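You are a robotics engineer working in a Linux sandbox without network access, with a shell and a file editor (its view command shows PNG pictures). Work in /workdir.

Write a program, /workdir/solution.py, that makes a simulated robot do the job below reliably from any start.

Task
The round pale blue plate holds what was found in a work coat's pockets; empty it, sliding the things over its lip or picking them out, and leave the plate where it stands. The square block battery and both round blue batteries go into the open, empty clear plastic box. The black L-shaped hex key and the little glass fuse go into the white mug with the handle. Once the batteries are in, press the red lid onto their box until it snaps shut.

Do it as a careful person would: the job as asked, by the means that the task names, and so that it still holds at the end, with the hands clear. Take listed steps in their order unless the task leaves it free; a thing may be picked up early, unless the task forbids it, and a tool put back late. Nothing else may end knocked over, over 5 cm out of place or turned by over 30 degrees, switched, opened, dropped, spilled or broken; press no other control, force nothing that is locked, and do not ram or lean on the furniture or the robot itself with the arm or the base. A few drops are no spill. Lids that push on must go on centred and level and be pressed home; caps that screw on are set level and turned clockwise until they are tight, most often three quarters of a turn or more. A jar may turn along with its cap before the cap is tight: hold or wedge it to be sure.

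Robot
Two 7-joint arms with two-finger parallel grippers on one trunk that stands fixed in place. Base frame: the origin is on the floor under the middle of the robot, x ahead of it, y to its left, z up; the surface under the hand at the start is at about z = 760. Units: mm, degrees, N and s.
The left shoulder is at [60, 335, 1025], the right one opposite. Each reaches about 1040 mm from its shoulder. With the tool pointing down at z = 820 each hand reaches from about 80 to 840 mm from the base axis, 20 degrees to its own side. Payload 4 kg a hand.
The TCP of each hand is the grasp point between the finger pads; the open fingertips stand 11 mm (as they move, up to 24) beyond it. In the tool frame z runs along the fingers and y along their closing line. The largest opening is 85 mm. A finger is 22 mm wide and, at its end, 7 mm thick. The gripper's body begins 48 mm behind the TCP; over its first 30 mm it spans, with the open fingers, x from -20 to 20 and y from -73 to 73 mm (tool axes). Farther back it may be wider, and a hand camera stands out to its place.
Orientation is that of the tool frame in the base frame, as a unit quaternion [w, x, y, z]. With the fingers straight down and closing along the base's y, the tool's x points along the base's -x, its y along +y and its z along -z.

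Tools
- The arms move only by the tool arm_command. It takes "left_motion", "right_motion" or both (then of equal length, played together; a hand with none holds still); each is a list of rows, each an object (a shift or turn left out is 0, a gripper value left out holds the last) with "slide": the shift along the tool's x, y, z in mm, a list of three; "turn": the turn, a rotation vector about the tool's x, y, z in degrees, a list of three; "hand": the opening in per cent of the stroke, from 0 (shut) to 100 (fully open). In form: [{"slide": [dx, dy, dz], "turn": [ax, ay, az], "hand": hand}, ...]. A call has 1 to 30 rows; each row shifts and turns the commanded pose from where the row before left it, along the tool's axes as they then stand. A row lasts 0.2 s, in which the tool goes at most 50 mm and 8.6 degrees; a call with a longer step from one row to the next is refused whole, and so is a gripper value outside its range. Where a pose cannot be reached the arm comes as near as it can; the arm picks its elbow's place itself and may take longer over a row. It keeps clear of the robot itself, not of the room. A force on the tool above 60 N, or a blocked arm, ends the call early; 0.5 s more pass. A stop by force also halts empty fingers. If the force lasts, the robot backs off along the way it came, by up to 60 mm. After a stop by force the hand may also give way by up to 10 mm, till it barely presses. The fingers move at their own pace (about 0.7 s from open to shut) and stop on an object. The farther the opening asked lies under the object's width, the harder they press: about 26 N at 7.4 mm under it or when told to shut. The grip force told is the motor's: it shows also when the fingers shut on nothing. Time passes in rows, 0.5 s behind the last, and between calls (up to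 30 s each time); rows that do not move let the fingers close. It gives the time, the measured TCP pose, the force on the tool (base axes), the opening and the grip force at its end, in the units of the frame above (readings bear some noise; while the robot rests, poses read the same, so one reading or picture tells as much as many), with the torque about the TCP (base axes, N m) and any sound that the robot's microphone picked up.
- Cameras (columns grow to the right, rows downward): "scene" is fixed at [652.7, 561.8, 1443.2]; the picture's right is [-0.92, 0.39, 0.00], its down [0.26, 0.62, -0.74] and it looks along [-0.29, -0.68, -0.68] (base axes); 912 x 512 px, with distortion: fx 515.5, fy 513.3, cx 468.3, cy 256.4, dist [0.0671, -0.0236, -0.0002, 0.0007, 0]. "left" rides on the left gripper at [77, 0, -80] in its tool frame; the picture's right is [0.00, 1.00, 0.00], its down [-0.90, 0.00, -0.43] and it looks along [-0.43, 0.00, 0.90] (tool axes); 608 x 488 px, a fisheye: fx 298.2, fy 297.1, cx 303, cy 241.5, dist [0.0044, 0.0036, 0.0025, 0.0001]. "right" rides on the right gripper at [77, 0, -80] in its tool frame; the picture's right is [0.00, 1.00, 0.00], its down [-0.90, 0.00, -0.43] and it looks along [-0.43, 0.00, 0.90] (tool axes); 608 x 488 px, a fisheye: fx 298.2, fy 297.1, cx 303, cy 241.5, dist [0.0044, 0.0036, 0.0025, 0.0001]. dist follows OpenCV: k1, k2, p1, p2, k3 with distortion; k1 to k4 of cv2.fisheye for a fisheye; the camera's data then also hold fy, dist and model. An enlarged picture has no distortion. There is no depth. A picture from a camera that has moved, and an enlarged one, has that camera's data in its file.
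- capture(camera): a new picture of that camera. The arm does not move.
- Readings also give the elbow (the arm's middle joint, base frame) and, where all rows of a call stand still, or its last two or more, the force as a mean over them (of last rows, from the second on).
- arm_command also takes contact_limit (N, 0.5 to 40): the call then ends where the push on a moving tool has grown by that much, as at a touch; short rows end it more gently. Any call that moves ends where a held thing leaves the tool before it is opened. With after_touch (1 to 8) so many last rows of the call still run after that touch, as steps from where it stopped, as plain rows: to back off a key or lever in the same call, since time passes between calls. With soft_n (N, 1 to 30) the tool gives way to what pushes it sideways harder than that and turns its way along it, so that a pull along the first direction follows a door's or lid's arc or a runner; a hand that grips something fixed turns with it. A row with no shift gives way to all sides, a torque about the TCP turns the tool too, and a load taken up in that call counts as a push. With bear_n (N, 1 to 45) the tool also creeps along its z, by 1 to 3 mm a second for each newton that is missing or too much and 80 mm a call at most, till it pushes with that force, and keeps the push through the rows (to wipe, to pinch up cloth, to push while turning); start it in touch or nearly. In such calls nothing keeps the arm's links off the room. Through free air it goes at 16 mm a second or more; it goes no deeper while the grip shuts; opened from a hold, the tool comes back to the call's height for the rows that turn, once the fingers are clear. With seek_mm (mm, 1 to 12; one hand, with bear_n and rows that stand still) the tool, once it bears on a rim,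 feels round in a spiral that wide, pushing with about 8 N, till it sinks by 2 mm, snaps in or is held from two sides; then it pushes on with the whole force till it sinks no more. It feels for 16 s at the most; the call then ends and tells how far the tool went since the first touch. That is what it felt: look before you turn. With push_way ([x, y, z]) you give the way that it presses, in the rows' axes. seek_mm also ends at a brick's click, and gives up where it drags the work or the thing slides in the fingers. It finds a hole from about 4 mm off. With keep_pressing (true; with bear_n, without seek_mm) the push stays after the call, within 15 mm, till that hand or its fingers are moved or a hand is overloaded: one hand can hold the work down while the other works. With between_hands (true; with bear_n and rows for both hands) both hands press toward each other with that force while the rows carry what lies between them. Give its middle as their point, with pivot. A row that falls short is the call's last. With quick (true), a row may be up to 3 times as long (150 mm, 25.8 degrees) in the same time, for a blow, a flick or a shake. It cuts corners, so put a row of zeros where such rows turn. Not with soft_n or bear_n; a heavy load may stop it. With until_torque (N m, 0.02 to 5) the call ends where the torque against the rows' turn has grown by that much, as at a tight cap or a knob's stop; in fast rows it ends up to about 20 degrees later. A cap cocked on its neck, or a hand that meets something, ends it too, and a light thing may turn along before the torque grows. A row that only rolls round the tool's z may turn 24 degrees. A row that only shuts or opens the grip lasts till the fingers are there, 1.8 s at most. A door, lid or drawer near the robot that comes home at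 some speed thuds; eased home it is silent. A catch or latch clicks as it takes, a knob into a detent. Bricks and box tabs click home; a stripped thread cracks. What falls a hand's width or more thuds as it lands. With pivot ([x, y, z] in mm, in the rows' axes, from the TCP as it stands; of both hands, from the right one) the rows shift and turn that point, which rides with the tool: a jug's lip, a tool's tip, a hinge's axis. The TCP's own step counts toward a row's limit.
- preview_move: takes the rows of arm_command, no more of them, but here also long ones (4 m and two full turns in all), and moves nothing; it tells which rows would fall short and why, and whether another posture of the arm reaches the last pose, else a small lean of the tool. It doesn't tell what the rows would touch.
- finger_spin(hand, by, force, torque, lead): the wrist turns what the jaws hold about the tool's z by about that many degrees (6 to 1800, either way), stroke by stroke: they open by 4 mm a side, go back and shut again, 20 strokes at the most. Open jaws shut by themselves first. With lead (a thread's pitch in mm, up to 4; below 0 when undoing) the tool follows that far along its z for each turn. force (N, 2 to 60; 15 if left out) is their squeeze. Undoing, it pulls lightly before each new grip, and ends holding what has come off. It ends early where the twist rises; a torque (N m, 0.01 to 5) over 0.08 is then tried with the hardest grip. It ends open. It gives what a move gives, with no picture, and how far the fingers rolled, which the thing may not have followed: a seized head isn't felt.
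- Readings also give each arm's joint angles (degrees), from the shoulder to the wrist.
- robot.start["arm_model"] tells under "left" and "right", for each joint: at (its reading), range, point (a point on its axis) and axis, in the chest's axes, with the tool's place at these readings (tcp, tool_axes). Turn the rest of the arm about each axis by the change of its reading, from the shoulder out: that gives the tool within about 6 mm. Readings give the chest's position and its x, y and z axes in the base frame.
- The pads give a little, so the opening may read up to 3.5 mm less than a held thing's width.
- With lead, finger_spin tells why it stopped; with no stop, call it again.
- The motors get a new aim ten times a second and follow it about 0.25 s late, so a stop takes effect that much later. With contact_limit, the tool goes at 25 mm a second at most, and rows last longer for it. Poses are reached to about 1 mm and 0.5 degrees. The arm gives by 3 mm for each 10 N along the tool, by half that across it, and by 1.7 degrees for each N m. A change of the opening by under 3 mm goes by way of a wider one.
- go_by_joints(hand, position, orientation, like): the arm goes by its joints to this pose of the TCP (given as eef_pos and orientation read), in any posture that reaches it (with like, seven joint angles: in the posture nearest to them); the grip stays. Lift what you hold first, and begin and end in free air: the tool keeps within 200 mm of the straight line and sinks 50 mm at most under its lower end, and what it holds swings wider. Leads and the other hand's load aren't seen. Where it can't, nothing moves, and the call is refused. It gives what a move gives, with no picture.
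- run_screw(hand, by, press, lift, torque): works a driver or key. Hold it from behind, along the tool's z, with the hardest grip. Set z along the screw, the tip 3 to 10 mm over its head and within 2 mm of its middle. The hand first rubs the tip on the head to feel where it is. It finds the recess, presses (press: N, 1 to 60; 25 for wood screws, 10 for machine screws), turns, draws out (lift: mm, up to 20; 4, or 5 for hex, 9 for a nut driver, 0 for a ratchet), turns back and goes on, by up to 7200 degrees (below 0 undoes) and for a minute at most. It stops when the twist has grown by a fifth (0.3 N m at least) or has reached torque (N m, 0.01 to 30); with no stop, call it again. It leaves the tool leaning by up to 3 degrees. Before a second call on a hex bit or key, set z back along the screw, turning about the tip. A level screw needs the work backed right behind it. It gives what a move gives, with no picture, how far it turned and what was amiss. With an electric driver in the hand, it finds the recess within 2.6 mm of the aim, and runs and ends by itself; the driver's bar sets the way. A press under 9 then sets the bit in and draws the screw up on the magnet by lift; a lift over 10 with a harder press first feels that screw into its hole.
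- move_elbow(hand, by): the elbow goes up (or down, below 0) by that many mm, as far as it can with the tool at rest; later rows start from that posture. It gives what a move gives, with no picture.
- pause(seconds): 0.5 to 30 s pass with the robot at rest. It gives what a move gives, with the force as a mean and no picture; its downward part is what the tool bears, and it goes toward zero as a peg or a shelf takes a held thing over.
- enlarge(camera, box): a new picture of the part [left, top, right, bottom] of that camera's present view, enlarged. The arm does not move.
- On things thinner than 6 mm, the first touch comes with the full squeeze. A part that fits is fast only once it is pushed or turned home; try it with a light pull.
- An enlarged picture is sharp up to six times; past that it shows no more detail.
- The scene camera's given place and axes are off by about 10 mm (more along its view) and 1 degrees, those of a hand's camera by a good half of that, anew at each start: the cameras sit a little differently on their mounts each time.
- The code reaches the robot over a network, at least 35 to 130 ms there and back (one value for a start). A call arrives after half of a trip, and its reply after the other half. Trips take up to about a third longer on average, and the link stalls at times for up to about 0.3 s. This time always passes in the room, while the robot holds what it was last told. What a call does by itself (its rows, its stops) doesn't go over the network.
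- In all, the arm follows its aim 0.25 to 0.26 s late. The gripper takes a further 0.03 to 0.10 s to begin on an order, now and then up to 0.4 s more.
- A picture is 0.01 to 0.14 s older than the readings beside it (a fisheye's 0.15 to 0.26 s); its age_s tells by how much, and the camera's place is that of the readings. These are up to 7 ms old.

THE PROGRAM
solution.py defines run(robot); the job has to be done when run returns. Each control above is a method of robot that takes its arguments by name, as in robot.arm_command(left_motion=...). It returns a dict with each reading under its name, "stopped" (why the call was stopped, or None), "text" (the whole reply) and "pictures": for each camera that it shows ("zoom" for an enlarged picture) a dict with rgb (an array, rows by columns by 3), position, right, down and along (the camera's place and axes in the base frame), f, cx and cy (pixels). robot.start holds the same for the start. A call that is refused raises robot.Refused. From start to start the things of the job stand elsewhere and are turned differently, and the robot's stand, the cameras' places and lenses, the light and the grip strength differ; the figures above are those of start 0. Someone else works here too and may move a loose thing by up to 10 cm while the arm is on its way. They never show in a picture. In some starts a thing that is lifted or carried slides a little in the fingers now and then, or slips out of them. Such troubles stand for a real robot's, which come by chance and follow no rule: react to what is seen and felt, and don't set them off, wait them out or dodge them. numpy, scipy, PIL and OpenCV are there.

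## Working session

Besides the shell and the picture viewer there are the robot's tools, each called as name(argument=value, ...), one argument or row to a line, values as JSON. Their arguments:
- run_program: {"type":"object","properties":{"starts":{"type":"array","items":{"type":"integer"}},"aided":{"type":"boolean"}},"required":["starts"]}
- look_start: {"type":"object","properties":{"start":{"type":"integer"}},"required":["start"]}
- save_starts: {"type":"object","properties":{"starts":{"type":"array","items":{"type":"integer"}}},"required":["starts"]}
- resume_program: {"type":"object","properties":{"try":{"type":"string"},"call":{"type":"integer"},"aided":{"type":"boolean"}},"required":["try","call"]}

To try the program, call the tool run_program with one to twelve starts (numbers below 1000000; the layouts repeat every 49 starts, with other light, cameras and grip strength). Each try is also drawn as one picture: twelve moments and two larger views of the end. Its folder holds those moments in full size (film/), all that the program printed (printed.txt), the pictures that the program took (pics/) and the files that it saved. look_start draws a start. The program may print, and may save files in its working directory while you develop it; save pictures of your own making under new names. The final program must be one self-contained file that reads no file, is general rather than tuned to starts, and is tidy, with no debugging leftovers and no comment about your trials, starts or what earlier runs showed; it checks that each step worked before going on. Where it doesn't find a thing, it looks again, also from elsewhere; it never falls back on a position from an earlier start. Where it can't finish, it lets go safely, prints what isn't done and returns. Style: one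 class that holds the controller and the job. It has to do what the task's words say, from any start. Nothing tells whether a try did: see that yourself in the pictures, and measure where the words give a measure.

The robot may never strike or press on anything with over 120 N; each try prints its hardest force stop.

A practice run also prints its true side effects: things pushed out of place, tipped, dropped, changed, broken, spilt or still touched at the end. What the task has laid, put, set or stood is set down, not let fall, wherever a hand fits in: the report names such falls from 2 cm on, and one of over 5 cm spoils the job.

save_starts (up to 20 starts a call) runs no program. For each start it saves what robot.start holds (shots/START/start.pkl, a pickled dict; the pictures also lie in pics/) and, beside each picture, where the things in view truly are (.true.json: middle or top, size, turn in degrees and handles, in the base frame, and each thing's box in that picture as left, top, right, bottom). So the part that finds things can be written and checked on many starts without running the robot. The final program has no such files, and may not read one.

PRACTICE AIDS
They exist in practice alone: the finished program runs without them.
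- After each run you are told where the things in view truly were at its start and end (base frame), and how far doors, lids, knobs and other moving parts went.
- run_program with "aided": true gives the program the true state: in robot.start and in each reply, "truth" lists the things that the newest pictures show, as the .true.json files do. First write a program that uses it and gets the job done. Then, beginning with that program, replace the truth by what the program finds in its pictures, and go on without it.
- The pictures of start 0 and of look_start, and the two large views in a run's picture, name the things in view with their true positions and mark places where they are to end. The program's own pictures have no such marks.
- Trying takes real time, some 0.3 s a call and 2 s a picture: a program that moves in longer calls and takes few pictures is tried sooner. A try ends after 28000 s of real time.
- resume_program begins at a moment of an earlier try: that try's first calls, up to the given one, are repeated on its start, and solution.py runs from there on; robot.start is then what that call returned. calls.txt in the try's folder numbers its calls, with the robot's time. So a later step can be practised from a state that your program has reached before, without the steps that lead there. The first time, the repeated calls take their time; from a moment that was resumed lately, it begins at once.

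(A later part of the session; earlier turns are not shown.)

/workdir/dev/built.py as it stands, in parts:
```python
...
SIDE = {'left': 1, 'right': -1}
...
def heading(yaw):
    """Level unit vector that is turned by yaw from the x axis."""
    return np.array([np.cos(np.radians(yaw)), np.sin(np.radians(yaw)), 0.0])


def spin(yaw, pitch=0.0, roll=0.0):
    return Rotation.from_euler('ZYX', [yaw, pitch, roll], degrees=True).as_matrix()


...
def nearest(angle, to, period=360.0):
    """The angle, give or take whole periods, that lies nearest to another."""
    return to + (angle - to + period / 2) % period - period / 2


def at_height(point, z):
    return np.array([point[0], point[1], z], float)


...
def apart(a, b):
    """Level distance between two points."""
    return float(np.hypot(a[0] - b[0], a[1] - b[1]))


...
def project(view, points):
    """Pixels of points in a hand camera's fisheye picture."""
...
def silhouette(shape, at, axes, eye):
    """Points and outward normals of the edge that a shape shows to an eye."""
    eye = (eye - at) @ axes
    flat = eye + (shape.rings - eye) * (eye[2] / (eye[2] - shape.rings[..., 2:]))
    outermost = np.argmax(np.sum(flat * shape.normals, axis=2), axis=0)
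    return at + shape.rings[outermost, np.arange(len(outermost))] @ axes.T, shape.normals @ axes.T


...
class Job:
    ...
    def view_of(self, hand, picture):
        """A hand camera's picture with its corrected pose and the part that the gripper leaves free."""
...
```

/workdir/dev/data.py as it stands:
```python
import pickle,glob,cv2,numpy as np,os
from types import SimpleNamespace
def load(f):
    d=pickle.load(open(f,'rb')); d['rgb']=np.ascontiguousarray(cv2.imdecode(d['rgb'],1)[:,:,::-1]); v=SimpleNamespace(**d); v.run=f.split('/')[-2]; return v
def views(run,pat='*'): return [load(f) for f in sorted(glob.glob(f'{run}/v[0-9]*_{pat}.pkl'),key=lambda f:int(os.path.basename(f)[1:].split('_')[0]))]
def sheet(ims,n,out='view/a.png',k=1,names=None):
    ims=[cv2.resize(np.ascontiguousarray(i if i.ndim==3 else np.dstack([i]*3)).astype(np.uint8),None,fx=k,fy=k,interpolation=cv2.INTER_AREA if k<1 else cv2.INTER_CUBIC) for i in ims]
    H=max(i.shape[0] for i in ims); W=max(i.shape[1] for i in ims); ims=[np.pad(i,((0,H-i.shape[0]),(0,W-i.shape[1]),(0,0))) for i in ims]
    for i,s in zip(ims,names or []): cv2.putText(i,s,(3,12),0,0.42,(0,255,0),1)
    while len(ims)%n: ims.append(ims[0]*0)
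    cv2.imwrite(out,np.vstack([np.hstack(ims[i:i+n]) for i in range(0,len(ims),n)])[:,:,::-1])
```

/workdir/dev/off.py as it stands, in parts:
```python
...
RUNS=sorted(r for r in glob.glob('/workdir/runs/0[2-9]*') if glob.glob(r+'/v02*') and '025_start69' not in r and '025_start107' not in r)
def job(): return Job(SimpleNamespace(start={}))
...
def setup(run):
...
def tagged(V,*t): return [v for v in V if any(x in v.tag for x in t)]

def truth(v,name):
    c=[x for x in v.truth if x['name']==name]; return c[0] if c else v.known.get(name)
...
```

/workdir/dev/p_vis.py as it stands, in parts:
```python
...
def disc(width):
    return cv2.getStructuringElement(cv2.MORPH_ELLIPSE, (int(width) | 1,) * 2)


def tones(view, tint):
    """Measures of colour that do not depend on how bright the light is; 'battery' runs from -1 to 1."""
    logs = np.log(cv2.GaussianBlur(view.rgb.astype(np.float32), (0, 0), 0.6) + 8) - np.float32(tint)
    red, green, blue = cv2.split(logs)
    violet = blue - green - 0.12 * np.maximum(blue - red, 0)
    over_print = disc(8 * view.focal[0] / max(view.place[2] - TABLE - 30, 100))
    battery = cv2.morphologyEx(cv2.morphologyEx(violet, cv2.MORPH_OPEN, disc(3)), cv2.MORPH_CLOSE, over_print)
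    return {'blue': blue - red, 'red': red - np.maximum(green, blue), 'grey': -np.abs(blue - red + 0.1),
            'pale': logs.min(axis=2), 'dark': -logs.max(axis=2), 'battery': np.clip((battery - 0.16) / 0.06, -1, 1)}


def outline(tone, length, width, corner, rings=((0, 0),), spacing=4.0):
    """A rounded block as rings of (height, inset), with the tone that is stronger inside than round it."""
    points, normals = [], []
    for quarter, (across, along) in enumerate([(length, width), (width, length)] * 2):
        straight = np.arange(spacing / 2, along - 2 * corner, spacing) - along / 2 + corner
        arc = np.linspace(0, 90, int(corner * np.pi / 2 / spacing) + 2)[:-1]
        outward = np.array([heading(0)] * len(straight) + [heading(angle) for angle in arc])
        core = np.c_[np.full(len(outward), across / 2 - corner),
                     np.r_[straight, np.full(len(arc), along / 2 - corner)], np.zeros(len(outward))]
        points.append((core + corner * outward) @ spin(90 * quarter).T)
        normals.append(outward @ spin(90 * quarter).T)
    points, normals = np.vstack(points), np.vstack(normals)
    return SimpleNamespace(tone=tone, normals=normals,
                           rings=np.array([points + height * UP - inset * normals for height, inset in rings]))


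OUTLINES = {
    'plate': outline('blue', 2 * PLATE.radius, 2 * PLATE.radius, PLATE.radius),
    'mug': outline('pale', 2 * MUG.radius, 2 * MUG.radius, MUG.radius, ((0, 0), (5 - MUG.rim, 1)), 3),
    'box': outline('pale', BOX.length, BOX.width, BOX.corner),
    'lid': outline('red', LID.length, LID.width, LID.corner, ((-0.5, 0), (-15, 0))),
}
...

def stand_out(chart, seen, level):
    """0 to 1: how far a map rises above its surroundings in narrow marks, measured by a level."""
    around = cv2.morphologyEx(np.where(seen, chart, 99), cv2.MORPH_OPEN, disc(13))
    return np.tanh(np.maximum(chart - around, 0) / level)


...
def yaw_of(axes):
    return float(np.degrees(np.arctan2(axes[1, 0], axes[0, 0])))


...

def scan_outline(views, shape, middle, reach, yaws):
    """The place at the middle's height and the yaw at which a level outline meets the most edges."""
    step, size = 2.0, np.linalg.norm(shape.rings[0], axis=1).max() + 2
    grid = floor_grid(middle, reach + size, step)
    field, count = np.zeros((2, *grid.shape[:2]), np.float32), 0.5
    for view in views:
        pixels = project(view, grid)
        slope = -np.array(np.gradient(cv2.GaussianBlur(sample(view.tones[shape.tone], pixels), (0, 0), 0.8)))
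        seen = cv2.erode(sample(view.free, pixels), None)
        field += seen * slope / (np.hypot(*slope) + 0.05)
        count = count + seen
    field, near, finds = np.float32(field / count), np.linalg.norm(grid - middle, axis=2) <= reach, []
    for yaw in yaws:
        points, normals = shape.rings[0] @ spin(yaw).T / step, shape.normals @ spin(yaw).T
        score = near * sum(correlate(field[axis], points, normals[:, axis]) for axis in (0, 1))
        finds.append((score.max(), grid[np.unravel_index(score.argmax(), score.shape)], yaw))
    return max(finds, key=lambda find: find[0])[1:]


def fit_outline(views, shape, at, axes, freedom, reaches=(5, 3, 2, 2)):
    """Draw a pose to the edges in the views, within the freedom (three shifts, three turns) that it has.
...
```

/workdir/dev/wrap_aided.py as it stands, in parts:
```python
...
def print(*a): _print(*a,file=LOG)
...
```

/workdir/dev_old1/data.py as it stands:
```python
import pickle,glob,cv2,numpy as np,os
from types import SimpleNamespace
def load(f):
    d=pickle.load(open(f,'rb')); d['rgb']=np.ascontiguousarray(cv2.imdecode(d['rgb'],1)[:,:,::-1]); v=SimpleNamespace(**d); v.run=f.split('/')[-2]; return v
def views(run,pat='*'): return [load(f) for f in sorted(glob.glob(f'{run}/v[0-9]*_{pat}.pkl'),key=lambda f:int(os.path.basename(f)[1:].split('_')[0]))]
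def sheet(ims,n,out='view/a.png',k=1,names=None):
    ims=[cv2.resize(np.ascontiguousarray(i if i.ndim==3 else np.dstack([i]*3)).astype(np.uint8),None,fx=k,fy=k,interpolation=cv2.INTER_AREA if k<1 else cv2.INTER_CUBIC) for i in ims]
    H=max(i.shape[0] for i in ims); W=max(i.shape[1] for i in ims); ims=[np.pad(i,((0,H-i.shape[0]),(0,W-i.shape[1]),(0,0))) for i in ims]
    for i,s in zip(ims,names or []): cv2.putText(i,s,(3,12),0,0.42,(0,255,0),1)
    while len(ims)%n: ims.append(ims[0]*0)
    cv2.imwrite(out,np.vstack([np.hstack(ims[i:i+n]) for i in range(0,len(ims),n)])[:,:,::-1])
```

View /workdir/view/a.png

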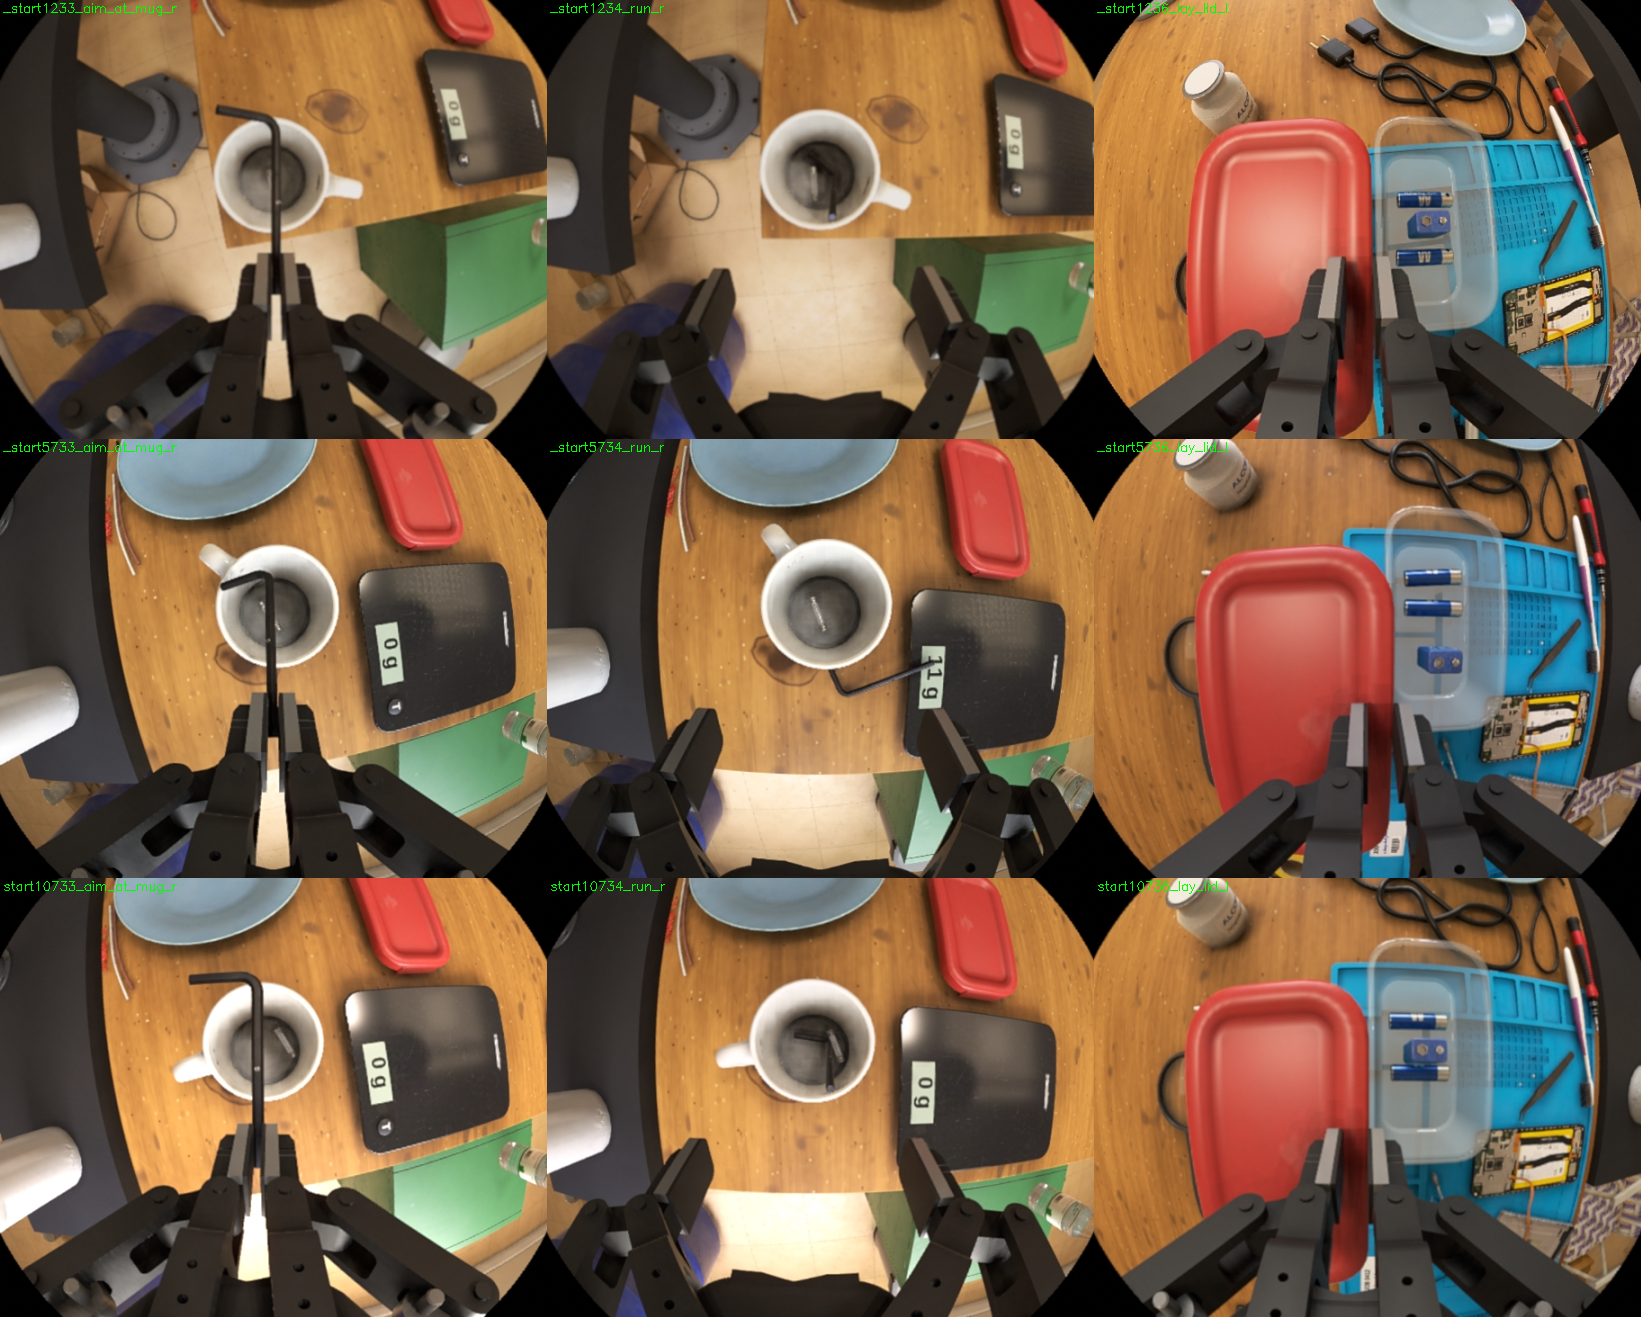

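```bash
cd /workdir/dev; cat > t9.py <<'EOF'
from off import *
for r in sorted(glob.glob('/workdir/runs/02[3-7]*')):
    V=views(r); last={}; out=[]
    for v in V:
        for x in v.truth or []:
            n=x['name']
            if n in('food box','mug','plate','lid'):
                if n in last and apart(last[n],x['centre'])>3 and not(n=='lid' and ('lay' in v.tag or 'press' in v.tag)): out.append((v.tag,n,round(apart(last[n],x['centre']))))
                last[n]=x['centre']
    print(r[-8:],len(V),out)
print([x for x in V[-4].truth if x['name']=='hex key'], [x for x in V[-5].truth if x['name']=='hex key'])
EOF
python t9.py; grep -h "KEY in hand" ../runs/02*/log.txt | cut -c1-260; ls ../shots/0 ../shots | head -80 | tr '\n' ' '
```

```text
3_start3 38 []
_start12 38 []
_start16 38 []
4_start4 38 []
4_start8 40 [('36_pick_lid_l', 'lid', 126)]
start107 94 []
start120 38 []
start133 38 []
_start57 38 [('34_run_r', 'mug', 5)]
_start59 38 []
_start69 85 []
_start76 38 []
_start82 38 []
start107 38 []
_start69 38 []
[{'name': 'hex key', 'centre': [382.0, -313.0, 811.0], 'size': [95.0, 36.0, 5.0], 'yaw': 74.0, 'tilt': 67, 'foot_top_z': [764.0, 858.0], 'handles': [[393.0, -325.0, 817.0]]}] [{'name': 'hex key', 'centre': [368.0, -321.0, 906.0], 'size': [95.0, 36.0, 5.0], 'yaw': 80.0, 'tilt': 1, 'foot_top_z': [903.0, 909.0], 'handles': [[381.0, -333.0, 906.0]]}]
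KEY in hand {'name': 'hex key', 'centre': [333.0, -206.0, 904.0], 'size': [95.0, 36.0, 5.0], 'yaw': 79.0, 'tilt': 0, 'foot_top_z': [902.0, 907.0], 'handles': [[346.0, -218.0, 904.0]]} expected [ 340.  -206.2  904.6]
KEY in hand {'name': 'hex key', 'centre': [336.0, -213.0, 905.0], 'size': [95.0, 36.0, 5.0], 'yaw': 80.0, 'tilt': 0, 'foot_top_z': [902.0, 908.0], 'handles': [[349.0, -225.0, 905.0]]} expected [ 344.3 -212.4  905.1]
KEY in hand {'name': 'hex key', 'centre': [357.0, -304.0, 884.0], 'size': [95.0, 36.0, 5.0], 'yaw': 81.0, 'tilt': 36, 'foot_top_z': [854.0, 913.0], 'handles': [[370.0, -311.0, 894.0]]} expected [ 365.4 -296.1  909.1]
KEY in hand {'name': 'hex key', 'centre': [287.0, -270.0, 906.0], 'size': [95.0, 36.0, 5.0], 'yaw': 80.0, 'tilt': 0, 'foot_top_z': [903.0, 908.0], 'handles': [[301.0, -282.0, 906.0]]} expected [ 294.9 -269.6  906.1]
KEY in hand {'name': 'hex key', 'centre': [365.0, -326.0, 909.0], 'size': [95.0, 36.0, 5.0], 'yaw': 79.0, 'tilt': 0, 'foot_top_z': [906.0, 911.0], 'handles': [[378.0, -339.0, 909.0]]} expected [ 374.1 -326.4  908.9]
KEY in hand {'name': 'hex key', 'centre': [428.0, -342.0, 905.0], 'size': [95.0, 36.0, 5.0], 'yaw': 80.0, 'tilt': 1, 'foot_top_z': [902.0, 908.0], 'handles': [[442.0, -354.0, 905.0]]} expected [ 436.3 -342.   905.3]
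KEY in hand {'name': 'hex key', 'centre': [244.0, -240.0, 900.0], 'size': [95.0, 36.0, 5.0], 'yaw': 80.0, 'tilt': 10, 'foot_top_z': [889.0, 911.0], 'handles': [[257.0, -252.0, 902.0]]} expected [ 252.6 -239.9  899.9]
KEY in hand {'name': 'hex key', 'centre': [359.0, -265.0, 905.0], 'size': [95.0, 36.0, 5.0], 'yaw': 80.0, 'tilt': 1, 'foot_top_z': [902.0, 909.0], 'handles': [[372.0, -277.0, 905.0]]} expected [ 366.1 -264.8  905.7]
KEY in hand {'name': 'hex key', 'centre': [368.0, -321.0, 906.0], 'size': [95.0, 36.0, 5.0], 'yaw': 80.0, 'tilt': 1, 'foot_top_z': [903.0, 909.0], 'handles': [[381.0, -333.0, 906.0]]} expected [ 374.8 -321.8  906.4]
../shots: 0 1 10 100 11 111 12 125 13 14 15 150 16 17 18 19 2 20 200 21 22 23 24 25 26 27 28 29 3 30 300 31 32 33 34 35 36 37 38 4 400 5 50 500 51 52 53 55 6 60 63 66 7 70 73 78 8 85 9  ../shots/0: pics start.pkl 
```

```bash
cd /workdir && rm -rf dev_old2 && cp -r dev dev_old2 && cd dev && python - <<'EOF'
s=open('p_vis.py').read()
s=s.replace('''def outline(tone, length, width, corner, rings=((0, 0),), spacing=4.0):''','''def outline(tone, length, width, corner, rings=((0, 0),), spacing=4.0):''')
s=s.replace('''    return SimpleNamespace(tone=tone, normals=normals,
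''','''    return SimpleNamespace(tone=tone, normals=normals, yaws=[0] if length == width else range(0, 180, 3),
''')
s=s.replace("def scan_outline(views, shape, middle, reach, yaws):","def scan_outline(views, shape, middle, reach):")
s=s.replace("    for yaw in yaws:\n        points, normals = shape.rings[0]","    for yaw in shape.yaws:\n        points, normals = shape.rings[0]")
s=s.replace('''def stand_out(chart, seen, level):
    """0 to 1: how far a map rises above its surroundings in narrow marks, measured by a level."""
    around = cv2.morphologyEx(np.where(seen, chart, 99), cv2.MORPH_OPEN, disc(13))
''','''def stand_out(chart, seen, level, width=13):
    """0 to 1: how far a map rises above its surroundings in narrow marks, measured by a level."""
    around = cv2.morphologyEx(np.where(seen, chart, 99), cv2.MORPH_OPEN, disc(width))
''')
s=s.rstrip('\n')+'''


def find_outline(kind, views, middle, reach):
    """The best match for the plate, mug, box or lid within reach of a middle. Only the lid may lie tilted."""
    at, yaw = scan_outline(views, OUTLINES[kind], middle, reach)
    rise, tilt, reaches = (10, 8, (12, 8, 5, 3, 2, 2)) if kind == 'lid' else (3, 0.01, (5, 3, 2, 2))
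    at, axes, share = fit_outline(views, OUTLINES[kind], at, spin(yaw), [20, 20, rise, tilt, tilt, 20], reaches)
    return SimpleNamespace(at=at, axes=axes, yaw=yaw_of(axes), share=share)


'''
open('p_vis.py','w').write(s)
EOF
cat > t10.py <<'EOF'
from off import *
import json
J=job(); R=[]
for d in sorted(glob.glob('/workdir/shots/*'),key=lambda d:int(d.split('/')[-1])):
    S=pickle.load(open(d+'/start.pkl','rb')); J.reading=S
    T=[x for f in glob.glob(d+'/pics/*.true.json') for x in (lambda j:j if isinstance(j,list) else j.get('things',j))(json.load(open(f))) if x['name']=='plate']
    o=[]
    for h in SIDE:
        v=J.view_of(h,S['pictures'][h]); t0=time.time(); f=find_outline('plate',[v],np.array([450,0,788.]),350)
        o+=[apart(f.at,T[0]['centre']) if T else -1,f.share]
    R.append(o)
    if max(o[0],o[2])>12 or min(o[1],o[3])<.55: print(d[-3:],np.round(o,2).tolist())
print(np.median(R,0),time.time()-t0)
EOF
python t10.py
```

```text
/11 [5.53, 0.99, 12.71, 0.99]
/18 [12.17, 1.0, 3.06, 1.0]
/30 [12.94, 0.99, 5.39, 1.0]
/34 [13.11, 1.0, 8.29, 0.99]
/73 [13.86, 0.99, 4.81, 1.0]
[4.7 1.  3.8 1. ] 0.048456668853759766
```

```bash
cd /workdir/dev; cat > t1.py <<'EOF'
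from off import *
for r in RUNS:
    J,V=setup(r); o=[r[-8:]]
    t=time.time()
    for kind,name,z,z0 in (('plate','plate',788,788),('box','food box',826.6,823.6),('mug','mug',855,855),('lid','lid',787,787)):
        f=find_outline(kind,J.survey,at_height(J.plate,z0),450)
        T=V[-1].known.get(name) if kind=='plate' else next((v.known[name] for v in V if name in v.known),None)
        if T is None: T={'centre':J.plate,'yaw':0}
        c=np.array(T['centre'],float)-(17*heading(T['yaw']) if kind=='mug' else 0)
        o+=[kind,(f.at-at_height(c,z)),'%.1f'%(nearest(f.yaw-T['yaw'],0,180)*(kind in('box','lid'))),'%.2f'%f.share,'|']
    print(*o,'%.1f'%(time.time()-t))
EOF
python t1.py
```

```text
3_start3 plate [-1.3  1.6 -0.4] -0.0 0.61 | box [-0.6 -0.6  1.3] 0.0 0.83 | mug [ 0.5 -1.1 -0.1] 0.0 0.88 | lid [-265.2  482.5  -11.4] -89.9 0.59 | 4.2
_start12 plate [-0.8  0.3 -0.7] -0.0 0.57 | box [-0.3 -1.2 -0.1] -0.3 0.88 | mug [0.3 0.1 0.2] 0.0 0.98 | lid [-264.4  483.2  -14.2] 89.2 0.59 | 4.1
_start16 plate [-0.1  1.8 -0.8] -0.0 0.62 | box [-0.7 -1.2  0.9] 0.2 0.92 | mug [-1.1  0.7 -1. ] -0.0 0.84 | lid [-264.8  483.1  -12. ] -89.4 0.59 | 4.3
4_start4 plate [-1.4 -1.2  0.2] 0.0 0.74 | box [-0.2 -1.2  1.5] -0.3 0.88 | mug [-2.4  0.1  0.2] 0.0 0.89 | lid [-264.3  484.5  -13.2] 88.0 0.60 | 4.4
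4_start8 plate [-1.8  2.6 -0.4] -0.0 0.71 | box [-1.  -0.4  0.4] 0.1 0.91 | mug [ 1.  -1.9 -0.2] 0.0 0.89 | lid [-265.6  482.2  -11.4] -89.9 0.61 | 4.5
start120 plate [ 1.4  2.1 -0.9] -0.0 0.74 | box [-0.1 -0.6  0.2] 0.1 0.91 | mug [ 1.2  0.8 -0.9] -0.0 0.95 | lid [-265.2  482.6  -13.3] 88.3 0.61 | 4.7
start133 plate [-0.9  2.6 -0.6] 0.0 0.77 | box [-0.4 -1.7  0.9] -0.2 0.87 | mug [ 0.4  1.  -0.3] -0.0 0.96 | lid [-276.1  445.   -13.5] -2.0 0.55 | 4.2
_start57 plate [ 0.4  1.7 -0.1] -0.0 0.63 | box [-0.1 -0.8  1.3] -0.1 0.86 | mug [ 1.3 -1.1 -0.8] 0.0 0.91 | lid [-264.4  482.4  -11.8] 89.8 0.59 | 4.2
_start59 plate [-0.3  0.8 -0.2] 0.0 0.55 | box [-1.6 -1.3  1.6] 1.4 0.84 | mug [ 0.2 -0.2 -0.2] -0.0 0.94 | lid [-265.6  483.   -12. ] -88.6 0.54 | 4.1
_start76 plate [ 0.4  0.7 -0.4] -0.0 0.65 | box [-0.2 -1.7  0.2] -0.1 0.85 | mug [ 0.2 -0.9 -0.2] 0.0 0.82 | lid [-265.   481.7  -12.9] 87.5 0.61 | 4.3
_start82 plate [-0.1 -1.3 -0.4] -0.0 0.81 | box [-0.6 -1.7  0.9] 0.0 0.91 | mug [-0.3 -0.7 -1.1] 0.0 0.99 | lid [-264.7  481.   -12.4] -89.5 0.61 | 4.4
start107 plate [-1.2  0.  -0.4] -0.0 0.62 | box [-0.3 -1.5  1. ] -0.4 0.92 | mug [ 0.4 -1.3 -0.7] -0.0 0.95 | lid [-262.9  482.2  -11.1] -89.3 0.61 | 4.1
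_start69 plate [-0.7  0.6  0.1] 0.0 0.62 | box [-1.1 -0.9  0.8] -0.1 0.90 | mug [ 0.9 -1.9 -0.1] 0.0 0.79 | lid [-264.8  482.1  -11.7] 89.7 0.60 | 4.4
```

```bash
cd /workdir/dev; sed -i "s/'red': red - np.maximum(green, blue),/'red': np.maximum(red - np.maximum(green, blue), 0.25),/" p_vis.py; cat > t2.py <<'EOF'
from off import *
from collections import defaultdict
S=defaultdict(list)
rng=np.random.default_rng(0)
for r in RUNS:
    J,V=setup(r)
    f=find_outline('lid',J.survey,at_height(J.plate,787),450); T=next(v.known['lid'] for v in V if 'lid' in v.known)
    S['wide lid'].append(np.r_[f.at-at_height(T['centre'],787),nearest(f.yaw-T['yaw'],0,180),np.degrees(np.arccos(f.axes[2,2])),f.share])
    for tag,kind,name,z in (('aim_at_box','box','food box',826.6),('lay_lid','box','food box',826.6),('aim_at_mug','mug','mug',855),('run_r','mug','mug',855),('pick_lid','lid','lid',787),('press_lid','lid','lid',835)):
        for v in tagged(V,tag):
            T=truth(v,name); c=at_height(T['centre'],z)-(17*heading(T['yaw']) if kind=='mug' else 0)
            if tag=='lay_lid': v.free=v.free*(cv2.dilate(v.tones['red'],disc(7))<0.7)
            f=find_outline(kind,[v],c+[*rng.uniform(-70,70,2),0.5],130)
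            e=np.r_[f.at-c,nearest(f.yaw-T['yaw'],0,180)*(kind!='mug'),np.degrees(np.arccos(min(1,f.axes[2,2]))),f.share]
            if abs(e[:3]).max()>3.5: print(r[-8:],v.tag,e,T)
            else: S[tag].append(e)
np.set_printoptions(precision=2)
for k in S: A=np.array(S[k]); print(k,len(A),'mean',A.mean(0),'min',A.min(0),'max',A.max(0))
EOF
python t2.py; grep -h -A8 "LID on box" ../runs/02[357]*/log.txt | grep -v swing | grep "press_lid\|LID" | cut -c1-150 | sed 's/J \[.*//' | head -50
```

```text
_start12 35_pick_lid_l [-1.3  1.2 -5.3  0.1  7.5  0.9] {'name': 'lid', 'centre': [760.0, -100.0, 778.0], 'size': [170.0, 98.0, 17.0], 'yaw': -90.0, 'tilt': 0, 'foot_top_z': [770.0, 787.0]}
_start16 35_pick_lid_l [-1.3  4.3 -5.  -0.1  6.3  0.9] {'name': 'lid', 'centre': [560.0, -100.0, 778.0], 'size': [170.0, 98.0, 17.0], 'yaw': -90.0, 'tilt': 0, 'foot_top_z': [770.0, 787.0]}
_start16 37_press_lid_l [ 0.8  0.2 -3.7  0.2  1.3  1. ] {'name': 'lid', 'centre': [457.0, 295.0, 827.0], 'size': [170.0, 98.0, 17.0], 'yaw': -9.0, 'tilt': 0, 'foot_top_z': [818.0, 835.0]}
4_start4 35_pick_lid_l [-1.3  3.7 -4.2 -0.4  6.3  0.9] {'name': 'lid', 'centre': [710.0, -50.0, 778.0], 'size': [170.0, 98.0, 17.0], 'yaw': -90.0, 'tilt': 0, 'foot_top_z': [770.0, 787.0]}
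4_start8 36_pick_lid_l [-10.3  -2.    0.7 -21.1   0.2   0.2] {'name': 'lid', 'centre': [509.0, -35.0, 783.0], 'size': [170.0, 98.0, 17.0], 'yaw': -77.0, 'tilt': 3, 'foot_top_z': [770.0, 795.0]}
start120 35_pick_lid_l [-0.7  4.2 -5.4  0.1  6.3  0.9] {'name': 'lid', 'centre': [610.0, -50.0, 778.0], 'size': [170.0, 98.0, 17.0], 'yaw': -90.0, 'tilt': 0, 'foot_top_z': [770.0, 787.0]}
start133 35_pick_lid_l [-1.1  3.4 -5.9 -0.3  5.3  0.9] {'name': 'lid', 'centre': [610.0, -100.0, 778.0], 'size': [170.0, 98.0, 17.0], 'yaw': -90.0, 'tilt': 0, 'foot_top_z': [770.0, 787.0]}
start133 37_press_lid_l [-0.  -0.4 -3.7 -0.1  0.6  1. ] {'name': 'lid', 'centre': [490.0, 289.0, 827.0], 'size': [170.0, 98.0, 17.0], 'yaw': -90.0, 'tilt': 0, 'foot_top_z': [818.0, 835.0]}
_start57 35_pick_lid_l [-1.2  4.5 -4.3 -0.2  5.6  0.9] {'name': 'lid', 'centre': [560.0, -150.0, 778.0], 'size': [170.0, 98.0, 17.0], 'yaw': -90.0, 'tilt': 0, 'foot_top_z': [770.0, 787.0]}
_start59 35_pick_lid_l [-1.7  3.5 -5.9  0.1  6.6  0.9] {'name': 'lid', 'centre': [560.0, -100.0, 778.0], 'size': [170.0, 98.0, 17.0], 'yaw': -90.0, 'tilt': 0, 'foot_top_z': [770.0, 787.0]}
_start59 37_press_lid_l [-0.3 -0.3 -4.2  0.4  1.9  1. ] {'name': 'lid', 'centre': [419.0, 295.0, 826.0], 'size': [170.0, 98.0, 17.0], 'yaw': -179.0, 'tilt': 2, 'foot_top_z': [814.0, 838.0]}
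_start76 35_pick_lid_l [-1.2  3.1 -5.6 -0.2  5.7  0.9] {'name': 'lid', 'centre': [610.0, -150.0, 778.0], 'size': [170.0, 98.0, 17.0], 'yaw': -90.0, 'tilt': 0, 'foot_top_z': [770.0, 787.0]}
_start82 35_pick_lid_l [-1.2  3.3 -5.3 -0.2  6.2  0.9] {'name': 'lid', 'centre': [560.0, -100.0, 778.0], 'size': [170.0, 98.0, 17.0], 'yaw': -90.0, 'tilt': 0, 'foot_top_z': [770.0, 787.0]}
start107 35_pick_lid_l [-0.9  3.5 -5.4 -0.5  6.2  0.9] {'name': 'lid', 'centre': [560.0, -100.0, 778.0], 'size': [170.0, 98.0, 17.0], 'yaw': -90.0, 'tilt': 0, 'foot_top_z': [770.0, 787.0]}
_start69 35_pick_lid_l [-1.   3.4 -4.8 -0.2  6.   0.9] {'name': 'lid', 'centre': [560.0, -100.0, 778.0], 'size': [170.0, 98.0, 17.0], 'yaw': -90.0, 'tilt': 0, 'foot_top_z': [770.0, 787.0]}
_start69 37_press_lid_l [ 0.3 -0.8  6.3  0.1  0.2  1. ] {'name': 'lid', 'centre': [465.0, 287.0, 835.0], 'size': [170.0, 98.0, 17.0], 'yaw': -88.0, 'tilt': 0, 'foot_top_z': [827.0, 844.0]}
wide lid 13 mean [ 1.12  0.54 -5.88  0.05  2.57  0.89] min [-1.48 -1.44 -7.85 -1.97  2.17  0.87] max [ 3.08  2.47 -1.61  1.09  3.07  0.92]
aim_at_box 39 mean [-0.01  0.02  0.02 -0.07  0.    0.98] min [-0.38 -0.8  -0.68 -0.49  0.    0.91] max [0.46 0.68 1.01 0.68 0.   1.  ]
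lay_lid 13 mean [ 0.47  0.7   0.42 -0.03  0.    0.99] min [ 0.08 -0.3  -0.58 -0.54  0.    0.96] max [1.28 1.44 1.31 1.32 0.   1.  ]
aim_at_mug 26 mean [ 0.44 -0.7   0.11  0.    0.    0.97] min [-1.07 -1.99 -1.08  0.    0.    0.92] max [1.68 1.14 1.02 0.   0.   1.  ]
run_r 13 mean [ 0.48 -0.58  0.1   0.    0.    0.99] min [-0.61 -1.75 -0.87  0.    0.    0.98] max [1.6  1.14 1.04 0.   0.   1.  ]
pick_lid 3 mean [-1.33  0.54 -0.45  0.24  3.07  0.96] min [-2.3  -0.64 -1.38  0.06  0.33  0.89] max [-0.83  2.65  0.52  0.56  8.25  1.  ]
press_lid 9 mean [ 0.09 -0.43 -1.2   0.19  2.41  0.98] min [-0.67 -1.49 -3.16 -0.09  0.57  0.96] max [1.52 0.39 2.74 0.64 8.69 1.  ]
LID on box {'name': 'lid', 'centre': [443.0, 290.0, 832.0], 'size': [170.0, 98.0, 17.0], 'yaw': -90.0, 'tilt': 9, 'foot_top_z': [816.0, 848.0]} {'name
  718.5 l press_lid<close_box          [442.7 288.  878.2] [90.  0. -0.] w 0.0 g 26.9 Fz -0.6 
  721.1 l lower<press_lid              [443.1 289.7 861.1] [90.  0. -0.] w 0.0 g 27.4 Fz 0.8 
  725.1 l press_lid<close_box          [440.6 292.3 854. ] [90.  0. -0.] w 0.0 g 24.0 Fz 1.5 
  727.3 l press_lid<close_box          [440.8 292.1 853.5] [90.  0. -1.] w 0.0 g 23.7 Fz 28.5 
  728.4 l press_lid<close_box          [442.2 293.  882.2] [90.  0. -0.] w 0.0 g 27.0 Fz 0.5 
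LID on box {'name': 'lid', 'centre': [490.0, 340.0, 830.0], 'size': [170.0, 98.0, 17.0], 'yaw': -90.0, 'tilt': 4, 'foot_top_z': [815.0, 845.0]} {'name
  266.9 l press_lid<close_box          [488.1 340.6 877.9] [90.  0.  0.] w 0.0 g 35.5 Fz -0.5 
  269.9 l lower<press_lid              [489.9 339.2 859.1] [90.  0.  0.] w 0.0 g 35.5 Fz 0.7 
  274.8 l press_lid<close_box          [489.2 335.6 854.1] [90. -0.  0.] w 0.0 g 34.2 Fz 0.5 
  277.0 l press_lid<close_box          [489.5 335.4 853.3] [90. -0. -0.] w 0.0 g 33.4 Fz 31.6 
  278.2 l press_lid<close_box          [489.9 336.2 879. ] [90. -0.  0.] w 0.0 g 35.3 Fz 0.5 
LID on box {'name': 'lid', 'centre': [490.0, 289.0, 827.0], 'size': [170.0, 98.0, 17.0], 'yaw': -90.0, 'tilt': 0, 'foot_top_z': [818.0, 835.0]} {'name
  261.3 l press_lid<close_box          [488.7 290.6 876.6] [90.  0.  0.] w 0.0 g 24.8 Fz -0.6 
  264.6 l lower<press_lid              [489.8 290.  855.1] [90.  0.  0.] w 0.0 g 19.8 Fz 0.0 
  266.7 l press_lid<close_box          [490.1 289.4 853.4] [90.  0. -0.] w 0.0 g 19.6 Fz 29.4 
  267.9 l press_lid<close_box          [488.6 290.8 880.1] [90.  0. -0.] w 0.0 g 24.5 Fz -0.3 
LID on box {'name': 'lid', 'centre': [442.0, 239.0, 832.0], 'size': [170.0, 98.0, 17.0], 'yaw': -90.0, 'tilt': 9, 'foot_top_z': [816.0, 848.0]} {'name
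  258.4 l press_lid<close_box          [441.6 238.9 875.3] [90.  0.  0.] w 0.0 g 16.8 Fz 0.1 
  261.0 l lower<press_lid              [441.5 238.9 861.3] [90.  0.  0.] w 0.0 g 16.1 Fz 1.0 
  266.5 l press_lid<close_box          [436.2 237.6 854. ] [90.  0. -0.] w 0.0 g 10.8 Fz 0.5 
  268.7 l press_lid<close_box          [436.9 237.6 853.4] [90.  0. -0.] w 0.0 g 10.2 Fz 32.0 
  269.8 l press_lid<close_box          [437.2 236.7 879.4] [90.  0. -0.] w 0.0 g 17.2 Fz 1.2 
LID on box {'name': 'lid', 'centre': [419.0, 295.0, 826.0], 'size': [170.0, 98.0, 17.0], 'yaw': -179.0, 'tilt': 2, 'foot_top_z': [814.0, 838.0]} {'nam
  268.2 l press_lid<close_box          [419.6 295.  877.7] [181.  -0.   0.] w 0.0 g 24.7 Fz 0.4 
  271.6 l lower<press_lid              [418.4 294.6 855.3] [181.  -0.   0.] w 0.0 g 21.2 Fz 1.8 
  273.8 l press_lid<close_box          [420.4 294.3 853.2] [181.   0.   0.] w 0.0 g 21.0 Fz 31.5 
  275.0 l press_lid<close_box          [418.8 294.8 879.6] [181.  -0.   0.] w 0.0 g 25.0 Fz 0.2 
LID on box {'name': 'lid', 'centre': [490.0, 239.0, 827.0], 'size': [170.0, 98.0, 17.0], 'yaw': -90.0, 'tilt': 0, 'foot_top_z': [818.0, 835.0]} {'name
  259.7 l press_lid<close_box          [490.8 239.3 877.1] [90.  0.  0.] w 0.0 g 34.9 Fz 0.1 
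  262.9 l lower<press_lid              [490.7 240.1 855.3] [90.  0.  0.] w 0.0 g 32.6 Fz 1.1 
  265.1 l press_lid<close_box          [491.3 239.9 853.4] [90.  0. -0.] w 0.0 g 32.6 Fz 30.0 
  266.3 l press_lid<close_box          [491.5 240.  879. ] [90.  0. -0.] w 0.0 g 34.3 Fz -0.9 
LID on box {'name': 'lid', 'centre': [440.0, 290.0, 827.0], 'size': [170.0, 98.0, 17.0], 'yaw': -90.0, 'tilt': 0, 'foot_top_z': [818.0, 835.0]} {'name
  268.7 l press_lid<close_box          [439.1 290.5 875.8] [90.  0.  0.] w 0.0 g 23.0 Fz -0.1 
  272.0 l lower<press_lid              [437.9 288.8 855.5] [90.  0.  0.] w 0.0 g 19.1 Fz 1.2 
  274.1 l press_lid<close_box          [438.3 288.9 853.5] [90.  0. -0.] w 0.0 g 19.3 Fz 30.6 
  275.3 l press_lid<close_box          [436.6 289.9 881.7] [90.  0.  0.] w 0.0 g 23.4 Fz 0.3 
LID on box {'name': 'lid', 'centre': [440.0, 290.0, 827.0], 'size': [170.0, 98.0, 17.0], 'yaw': -90.0, 'tilt': 0, 'foot_top_z': [818.0, 835.0]} {'name
  327.0 l press_lid<close_box          [440.  288.8 876.1] [90.  0.  0.] w 0.0 g 27.2 Fz 0.1 
  330.2 l lower<press_lid              [440.8 289.1 855.2] [90.  0. -0.] w 0.0 g 24.0 Fz -0.1 
  332.4 l press_lid<close_box          [441.1 289.  853.3] [90.  0. -1.] w 0.0 g 23.7 Fz 31.3 
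  333.5 l press_lid<close_box          [440.1 290.3 879.5] [90.  0. -0.] w 0.0 g 27.2 Fz 0.0 
LID on box {'name': 'lid', 'centre': [465.0, 287.0, 835.0], 'size': [170.0, 98.0, 17.0], 'yaw': -88.0, 'tilt': 0, 'foot_top_z': [827.0, 844.0]} {'name
  335.7 l press_lid<close_box          [466.2 287.8 876.1] [91. -0.  0.] w 0.1 g 26.4 Fz 0.6 
  338.0 l lower<press_lid              [465.5 286.6 863.5] [91. -0.  0.] w 0.1 g 26.6 Fz -0.2 
  340.4 l press_lid<close_box          [466.1 286.6 854.1] [91.  0. -0.] w 0.1 g 26.9 Fz 0.8 
  342.5 l press_lid<close_box          [466.4 286.4 853.5] [91.  0. -0.] w 0.1 g 27.0 Fz 30.6 
  343.7 l press_lid<close_box          [467.3 285.4 880.5] [91.  0. -0.] w 0.1 g 26.4 Fz 0.2 
```

```bash
cd /workdir/dev; cat > t3.py <<'EOF'
from off import *
ims=[]
def crop(v,at,axes,k=2.2):
    sh=OUTLINES['lid']; P=project(v,silhouette(sh,at,axes,v.place)[0]); lo=np.maximum(P.min(0)-15,0).astype(int); hi=np.minimum(P.max(0)+15,[607,487]).astype(int)
    k=min(800/(hi-lo)[0],620/(hi-lo)[1]); im=cv2.resize(v.rgb[lo[1]:hi[1],lo[0]:hi[0]],None,fx=k,fy=k,interpolation=cv2.INTER_CUBIC)
    for p in P: cv2.circle(im,tuple(np.rint((p-lo+.5)*k-.5).astype(int)),1,(0,255,0),-1)
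    return im
J,V=setup(RUNS[6])
v=tagged(V,'pick_lid')[0]; T=truth(v,'lid'); ims.append(crop(v,at_height(T['centre'],787),spin(T['yaw'])))
for v in [J.survey[3],J.survey[5]]: ims.append(crop(v,at_height(T['centre'],787),spin(T['yaw'])))
v=tagged(V,'press_lid')[0]; T=truth(v,'lid'); ims.append(crop(v,at_height(T['centre'],835.3),spin(T['yaw'])))
sheet(ims,2,'../view/a.png')
EOF
python t3.py
```

```text
(no output)
```

View /workdir/view/a.png

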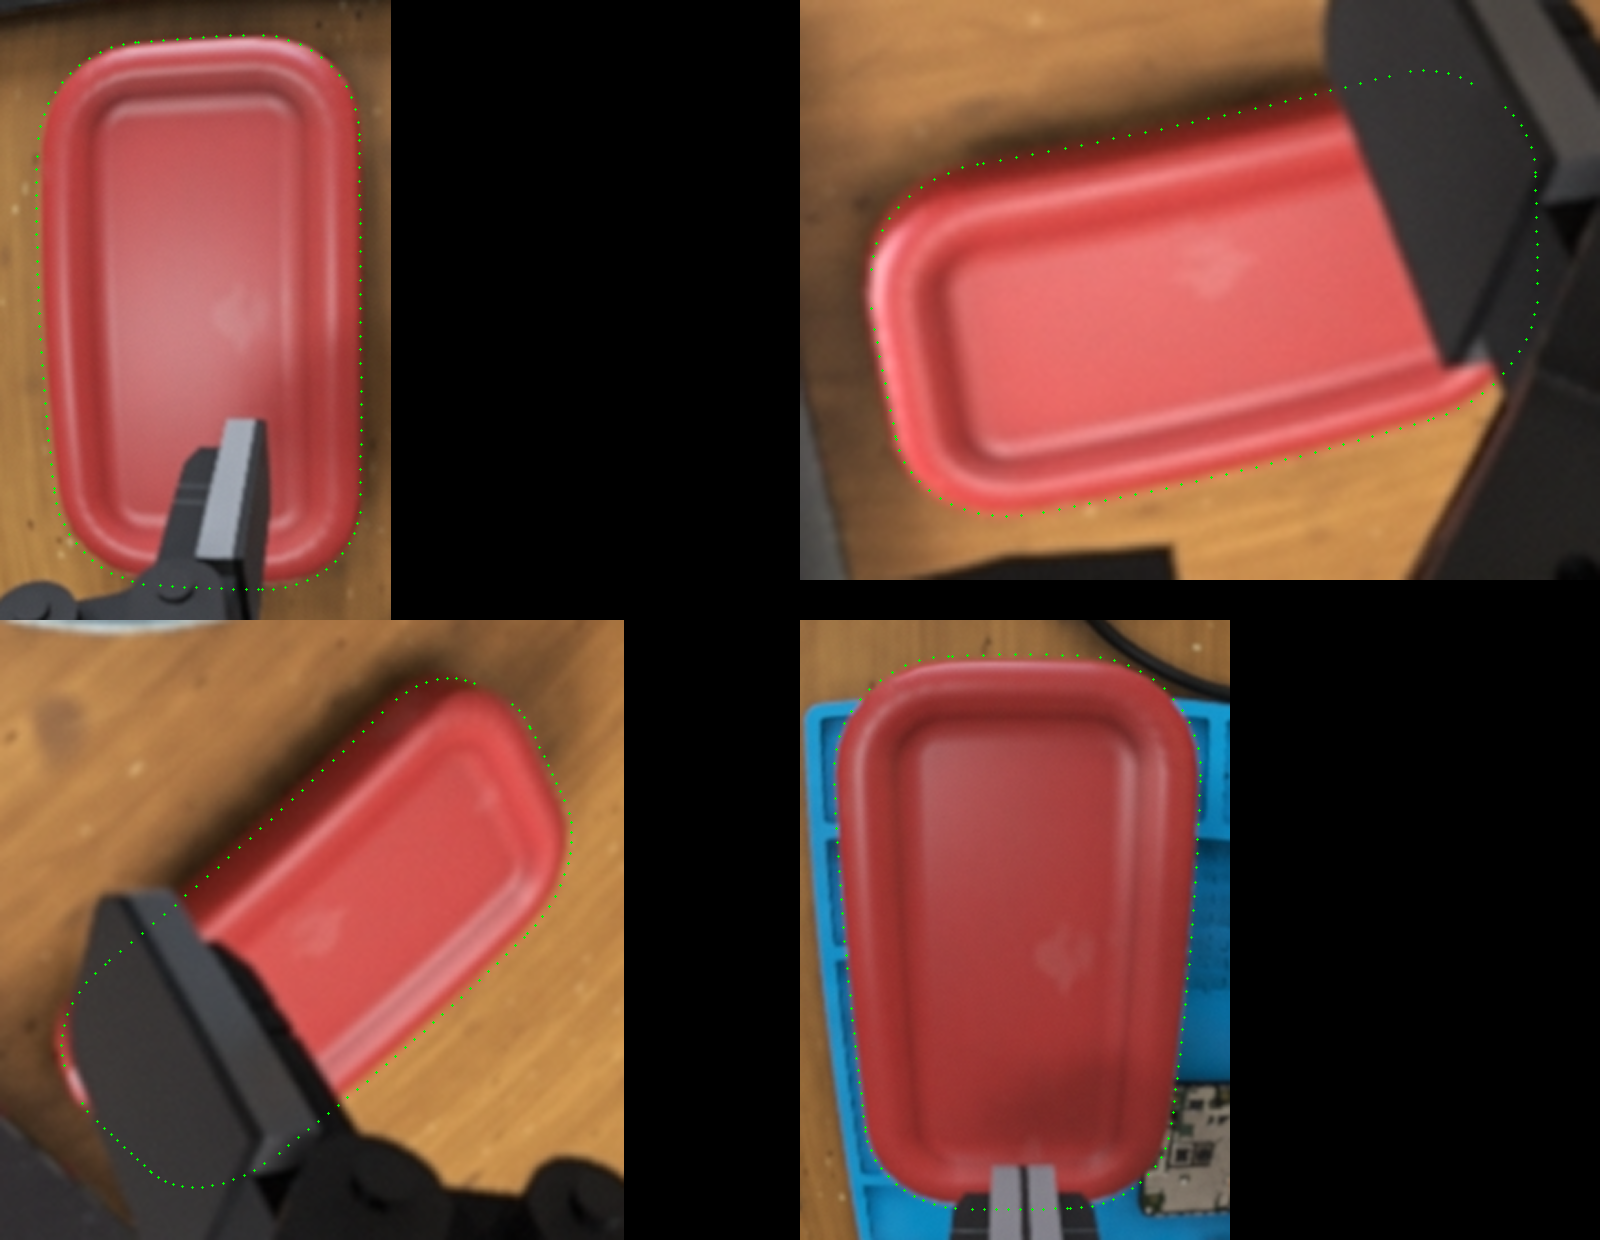

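```bash
cd /workdir/dev; cat > t4.py <<'EOF'
from off import *
C=[]
for r in RUNS:
    J,V=setup(r)
    for v in V: v.tones={'red':v.tones['red']}
    v=tagged(V,'pick_lid')[0]; T=truth(v,'lid'); C.append(('pick',[v],at_height(T['centre'],787),T['yaw']))
    if len(C)%2: C.append(('survey',[s for s in J.survey if s.hand=='right'],at_height(T['centre'],787),T['yaw']))
    v=tagged(V,'press_lid')[0]; T=truth(v,'lid')
    if T['tilt']==0 and T['foot_top_z'][1]==835: C.append(('press',[v],at_height(T['centre'],835.3),T['yaw']))
def shape(p): L,W,c,r,h,f=p; return outline('red',L,W,c,((0,r),(-.3*r,.3*r),(-r,0),(-h,f)))
def errs(p):
    sh=shape(p); E=[]
    for tag,vs,at,yaw in C:
        a,ax,q=fit_outline(vs,sh,at,spin(yaw),[20,20,10,8,8,20],(3,2,2))
        E.append(np.r_[(a-at)@spin(yaw if yaw<0 else yaw-180),Rotation.from_matrix(spin(yaw).T@ax).as_rotvec(degrees=True),q])
    return np.array(E)
def show(p):
    E=errs(p); np.set_printoptions(precision=2); print(np.array(p))
    for t in('pick','survey','press'): A=E[[c[0]==t for c in C]]; print(t,len(A),A.mean(0),A.std(0))
p0=np.array([169.5,97,31,4,15,0.]); show(p0)
f=least_squares(lambda p:np.r_[errs(p0+p-1)[:,:6].ravel(),(p-1)*[1,1,.5,.3,.3,.5]],np.ones(6),diff_step=0.3,loss='soft_l1',max_nfev=12); show(p0+f.x-1)
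EOF
time python t4.py
```

```text
[169.5  97.   31.    4.   15.    0. ]
pick 13 [ 1.08 -0.56  2.23 -0.8   0.05 -0.    1.  ] [0.44 0.23 0.53 0.34 0.11 0.16 0.  ]
survey 5 [ 2.39 -2.22  0.94  1.03  1.21  1.23  0.98] [0.63 0.52 0.45 0.37 0.25 0.28 0.01]
press 8 [ 0.49 -0.14  0.2   0.41  0.13  0.07  0.99] [0.49 0.29 0.63 0.62 0.2  0.2  0.01]
[170.85  96.86  31.93   3.11  15.33  -1.2 ]
pick 13 [ 1.02 -0.16 -0.03  0.15  0.06  0.01  0.98] [0.47 0.44 0.65 0.89 0.2  0.21 0.03]
survey 5 [ 1.64 -0.21 -0.93  0.11  0.66  0.78  0.99] [0.61 0.45 0.17 0.26 0.25 0.27 0.  ]
press 8 [-0.26 -0.04 -0.53  0.13 -0.28  0.07  0.98] [0.48 0.25 0.65 0.86 0.2  0.21 0.01]
real	0m26.801s
user	0m25.965s
sys	0m0.776s
```

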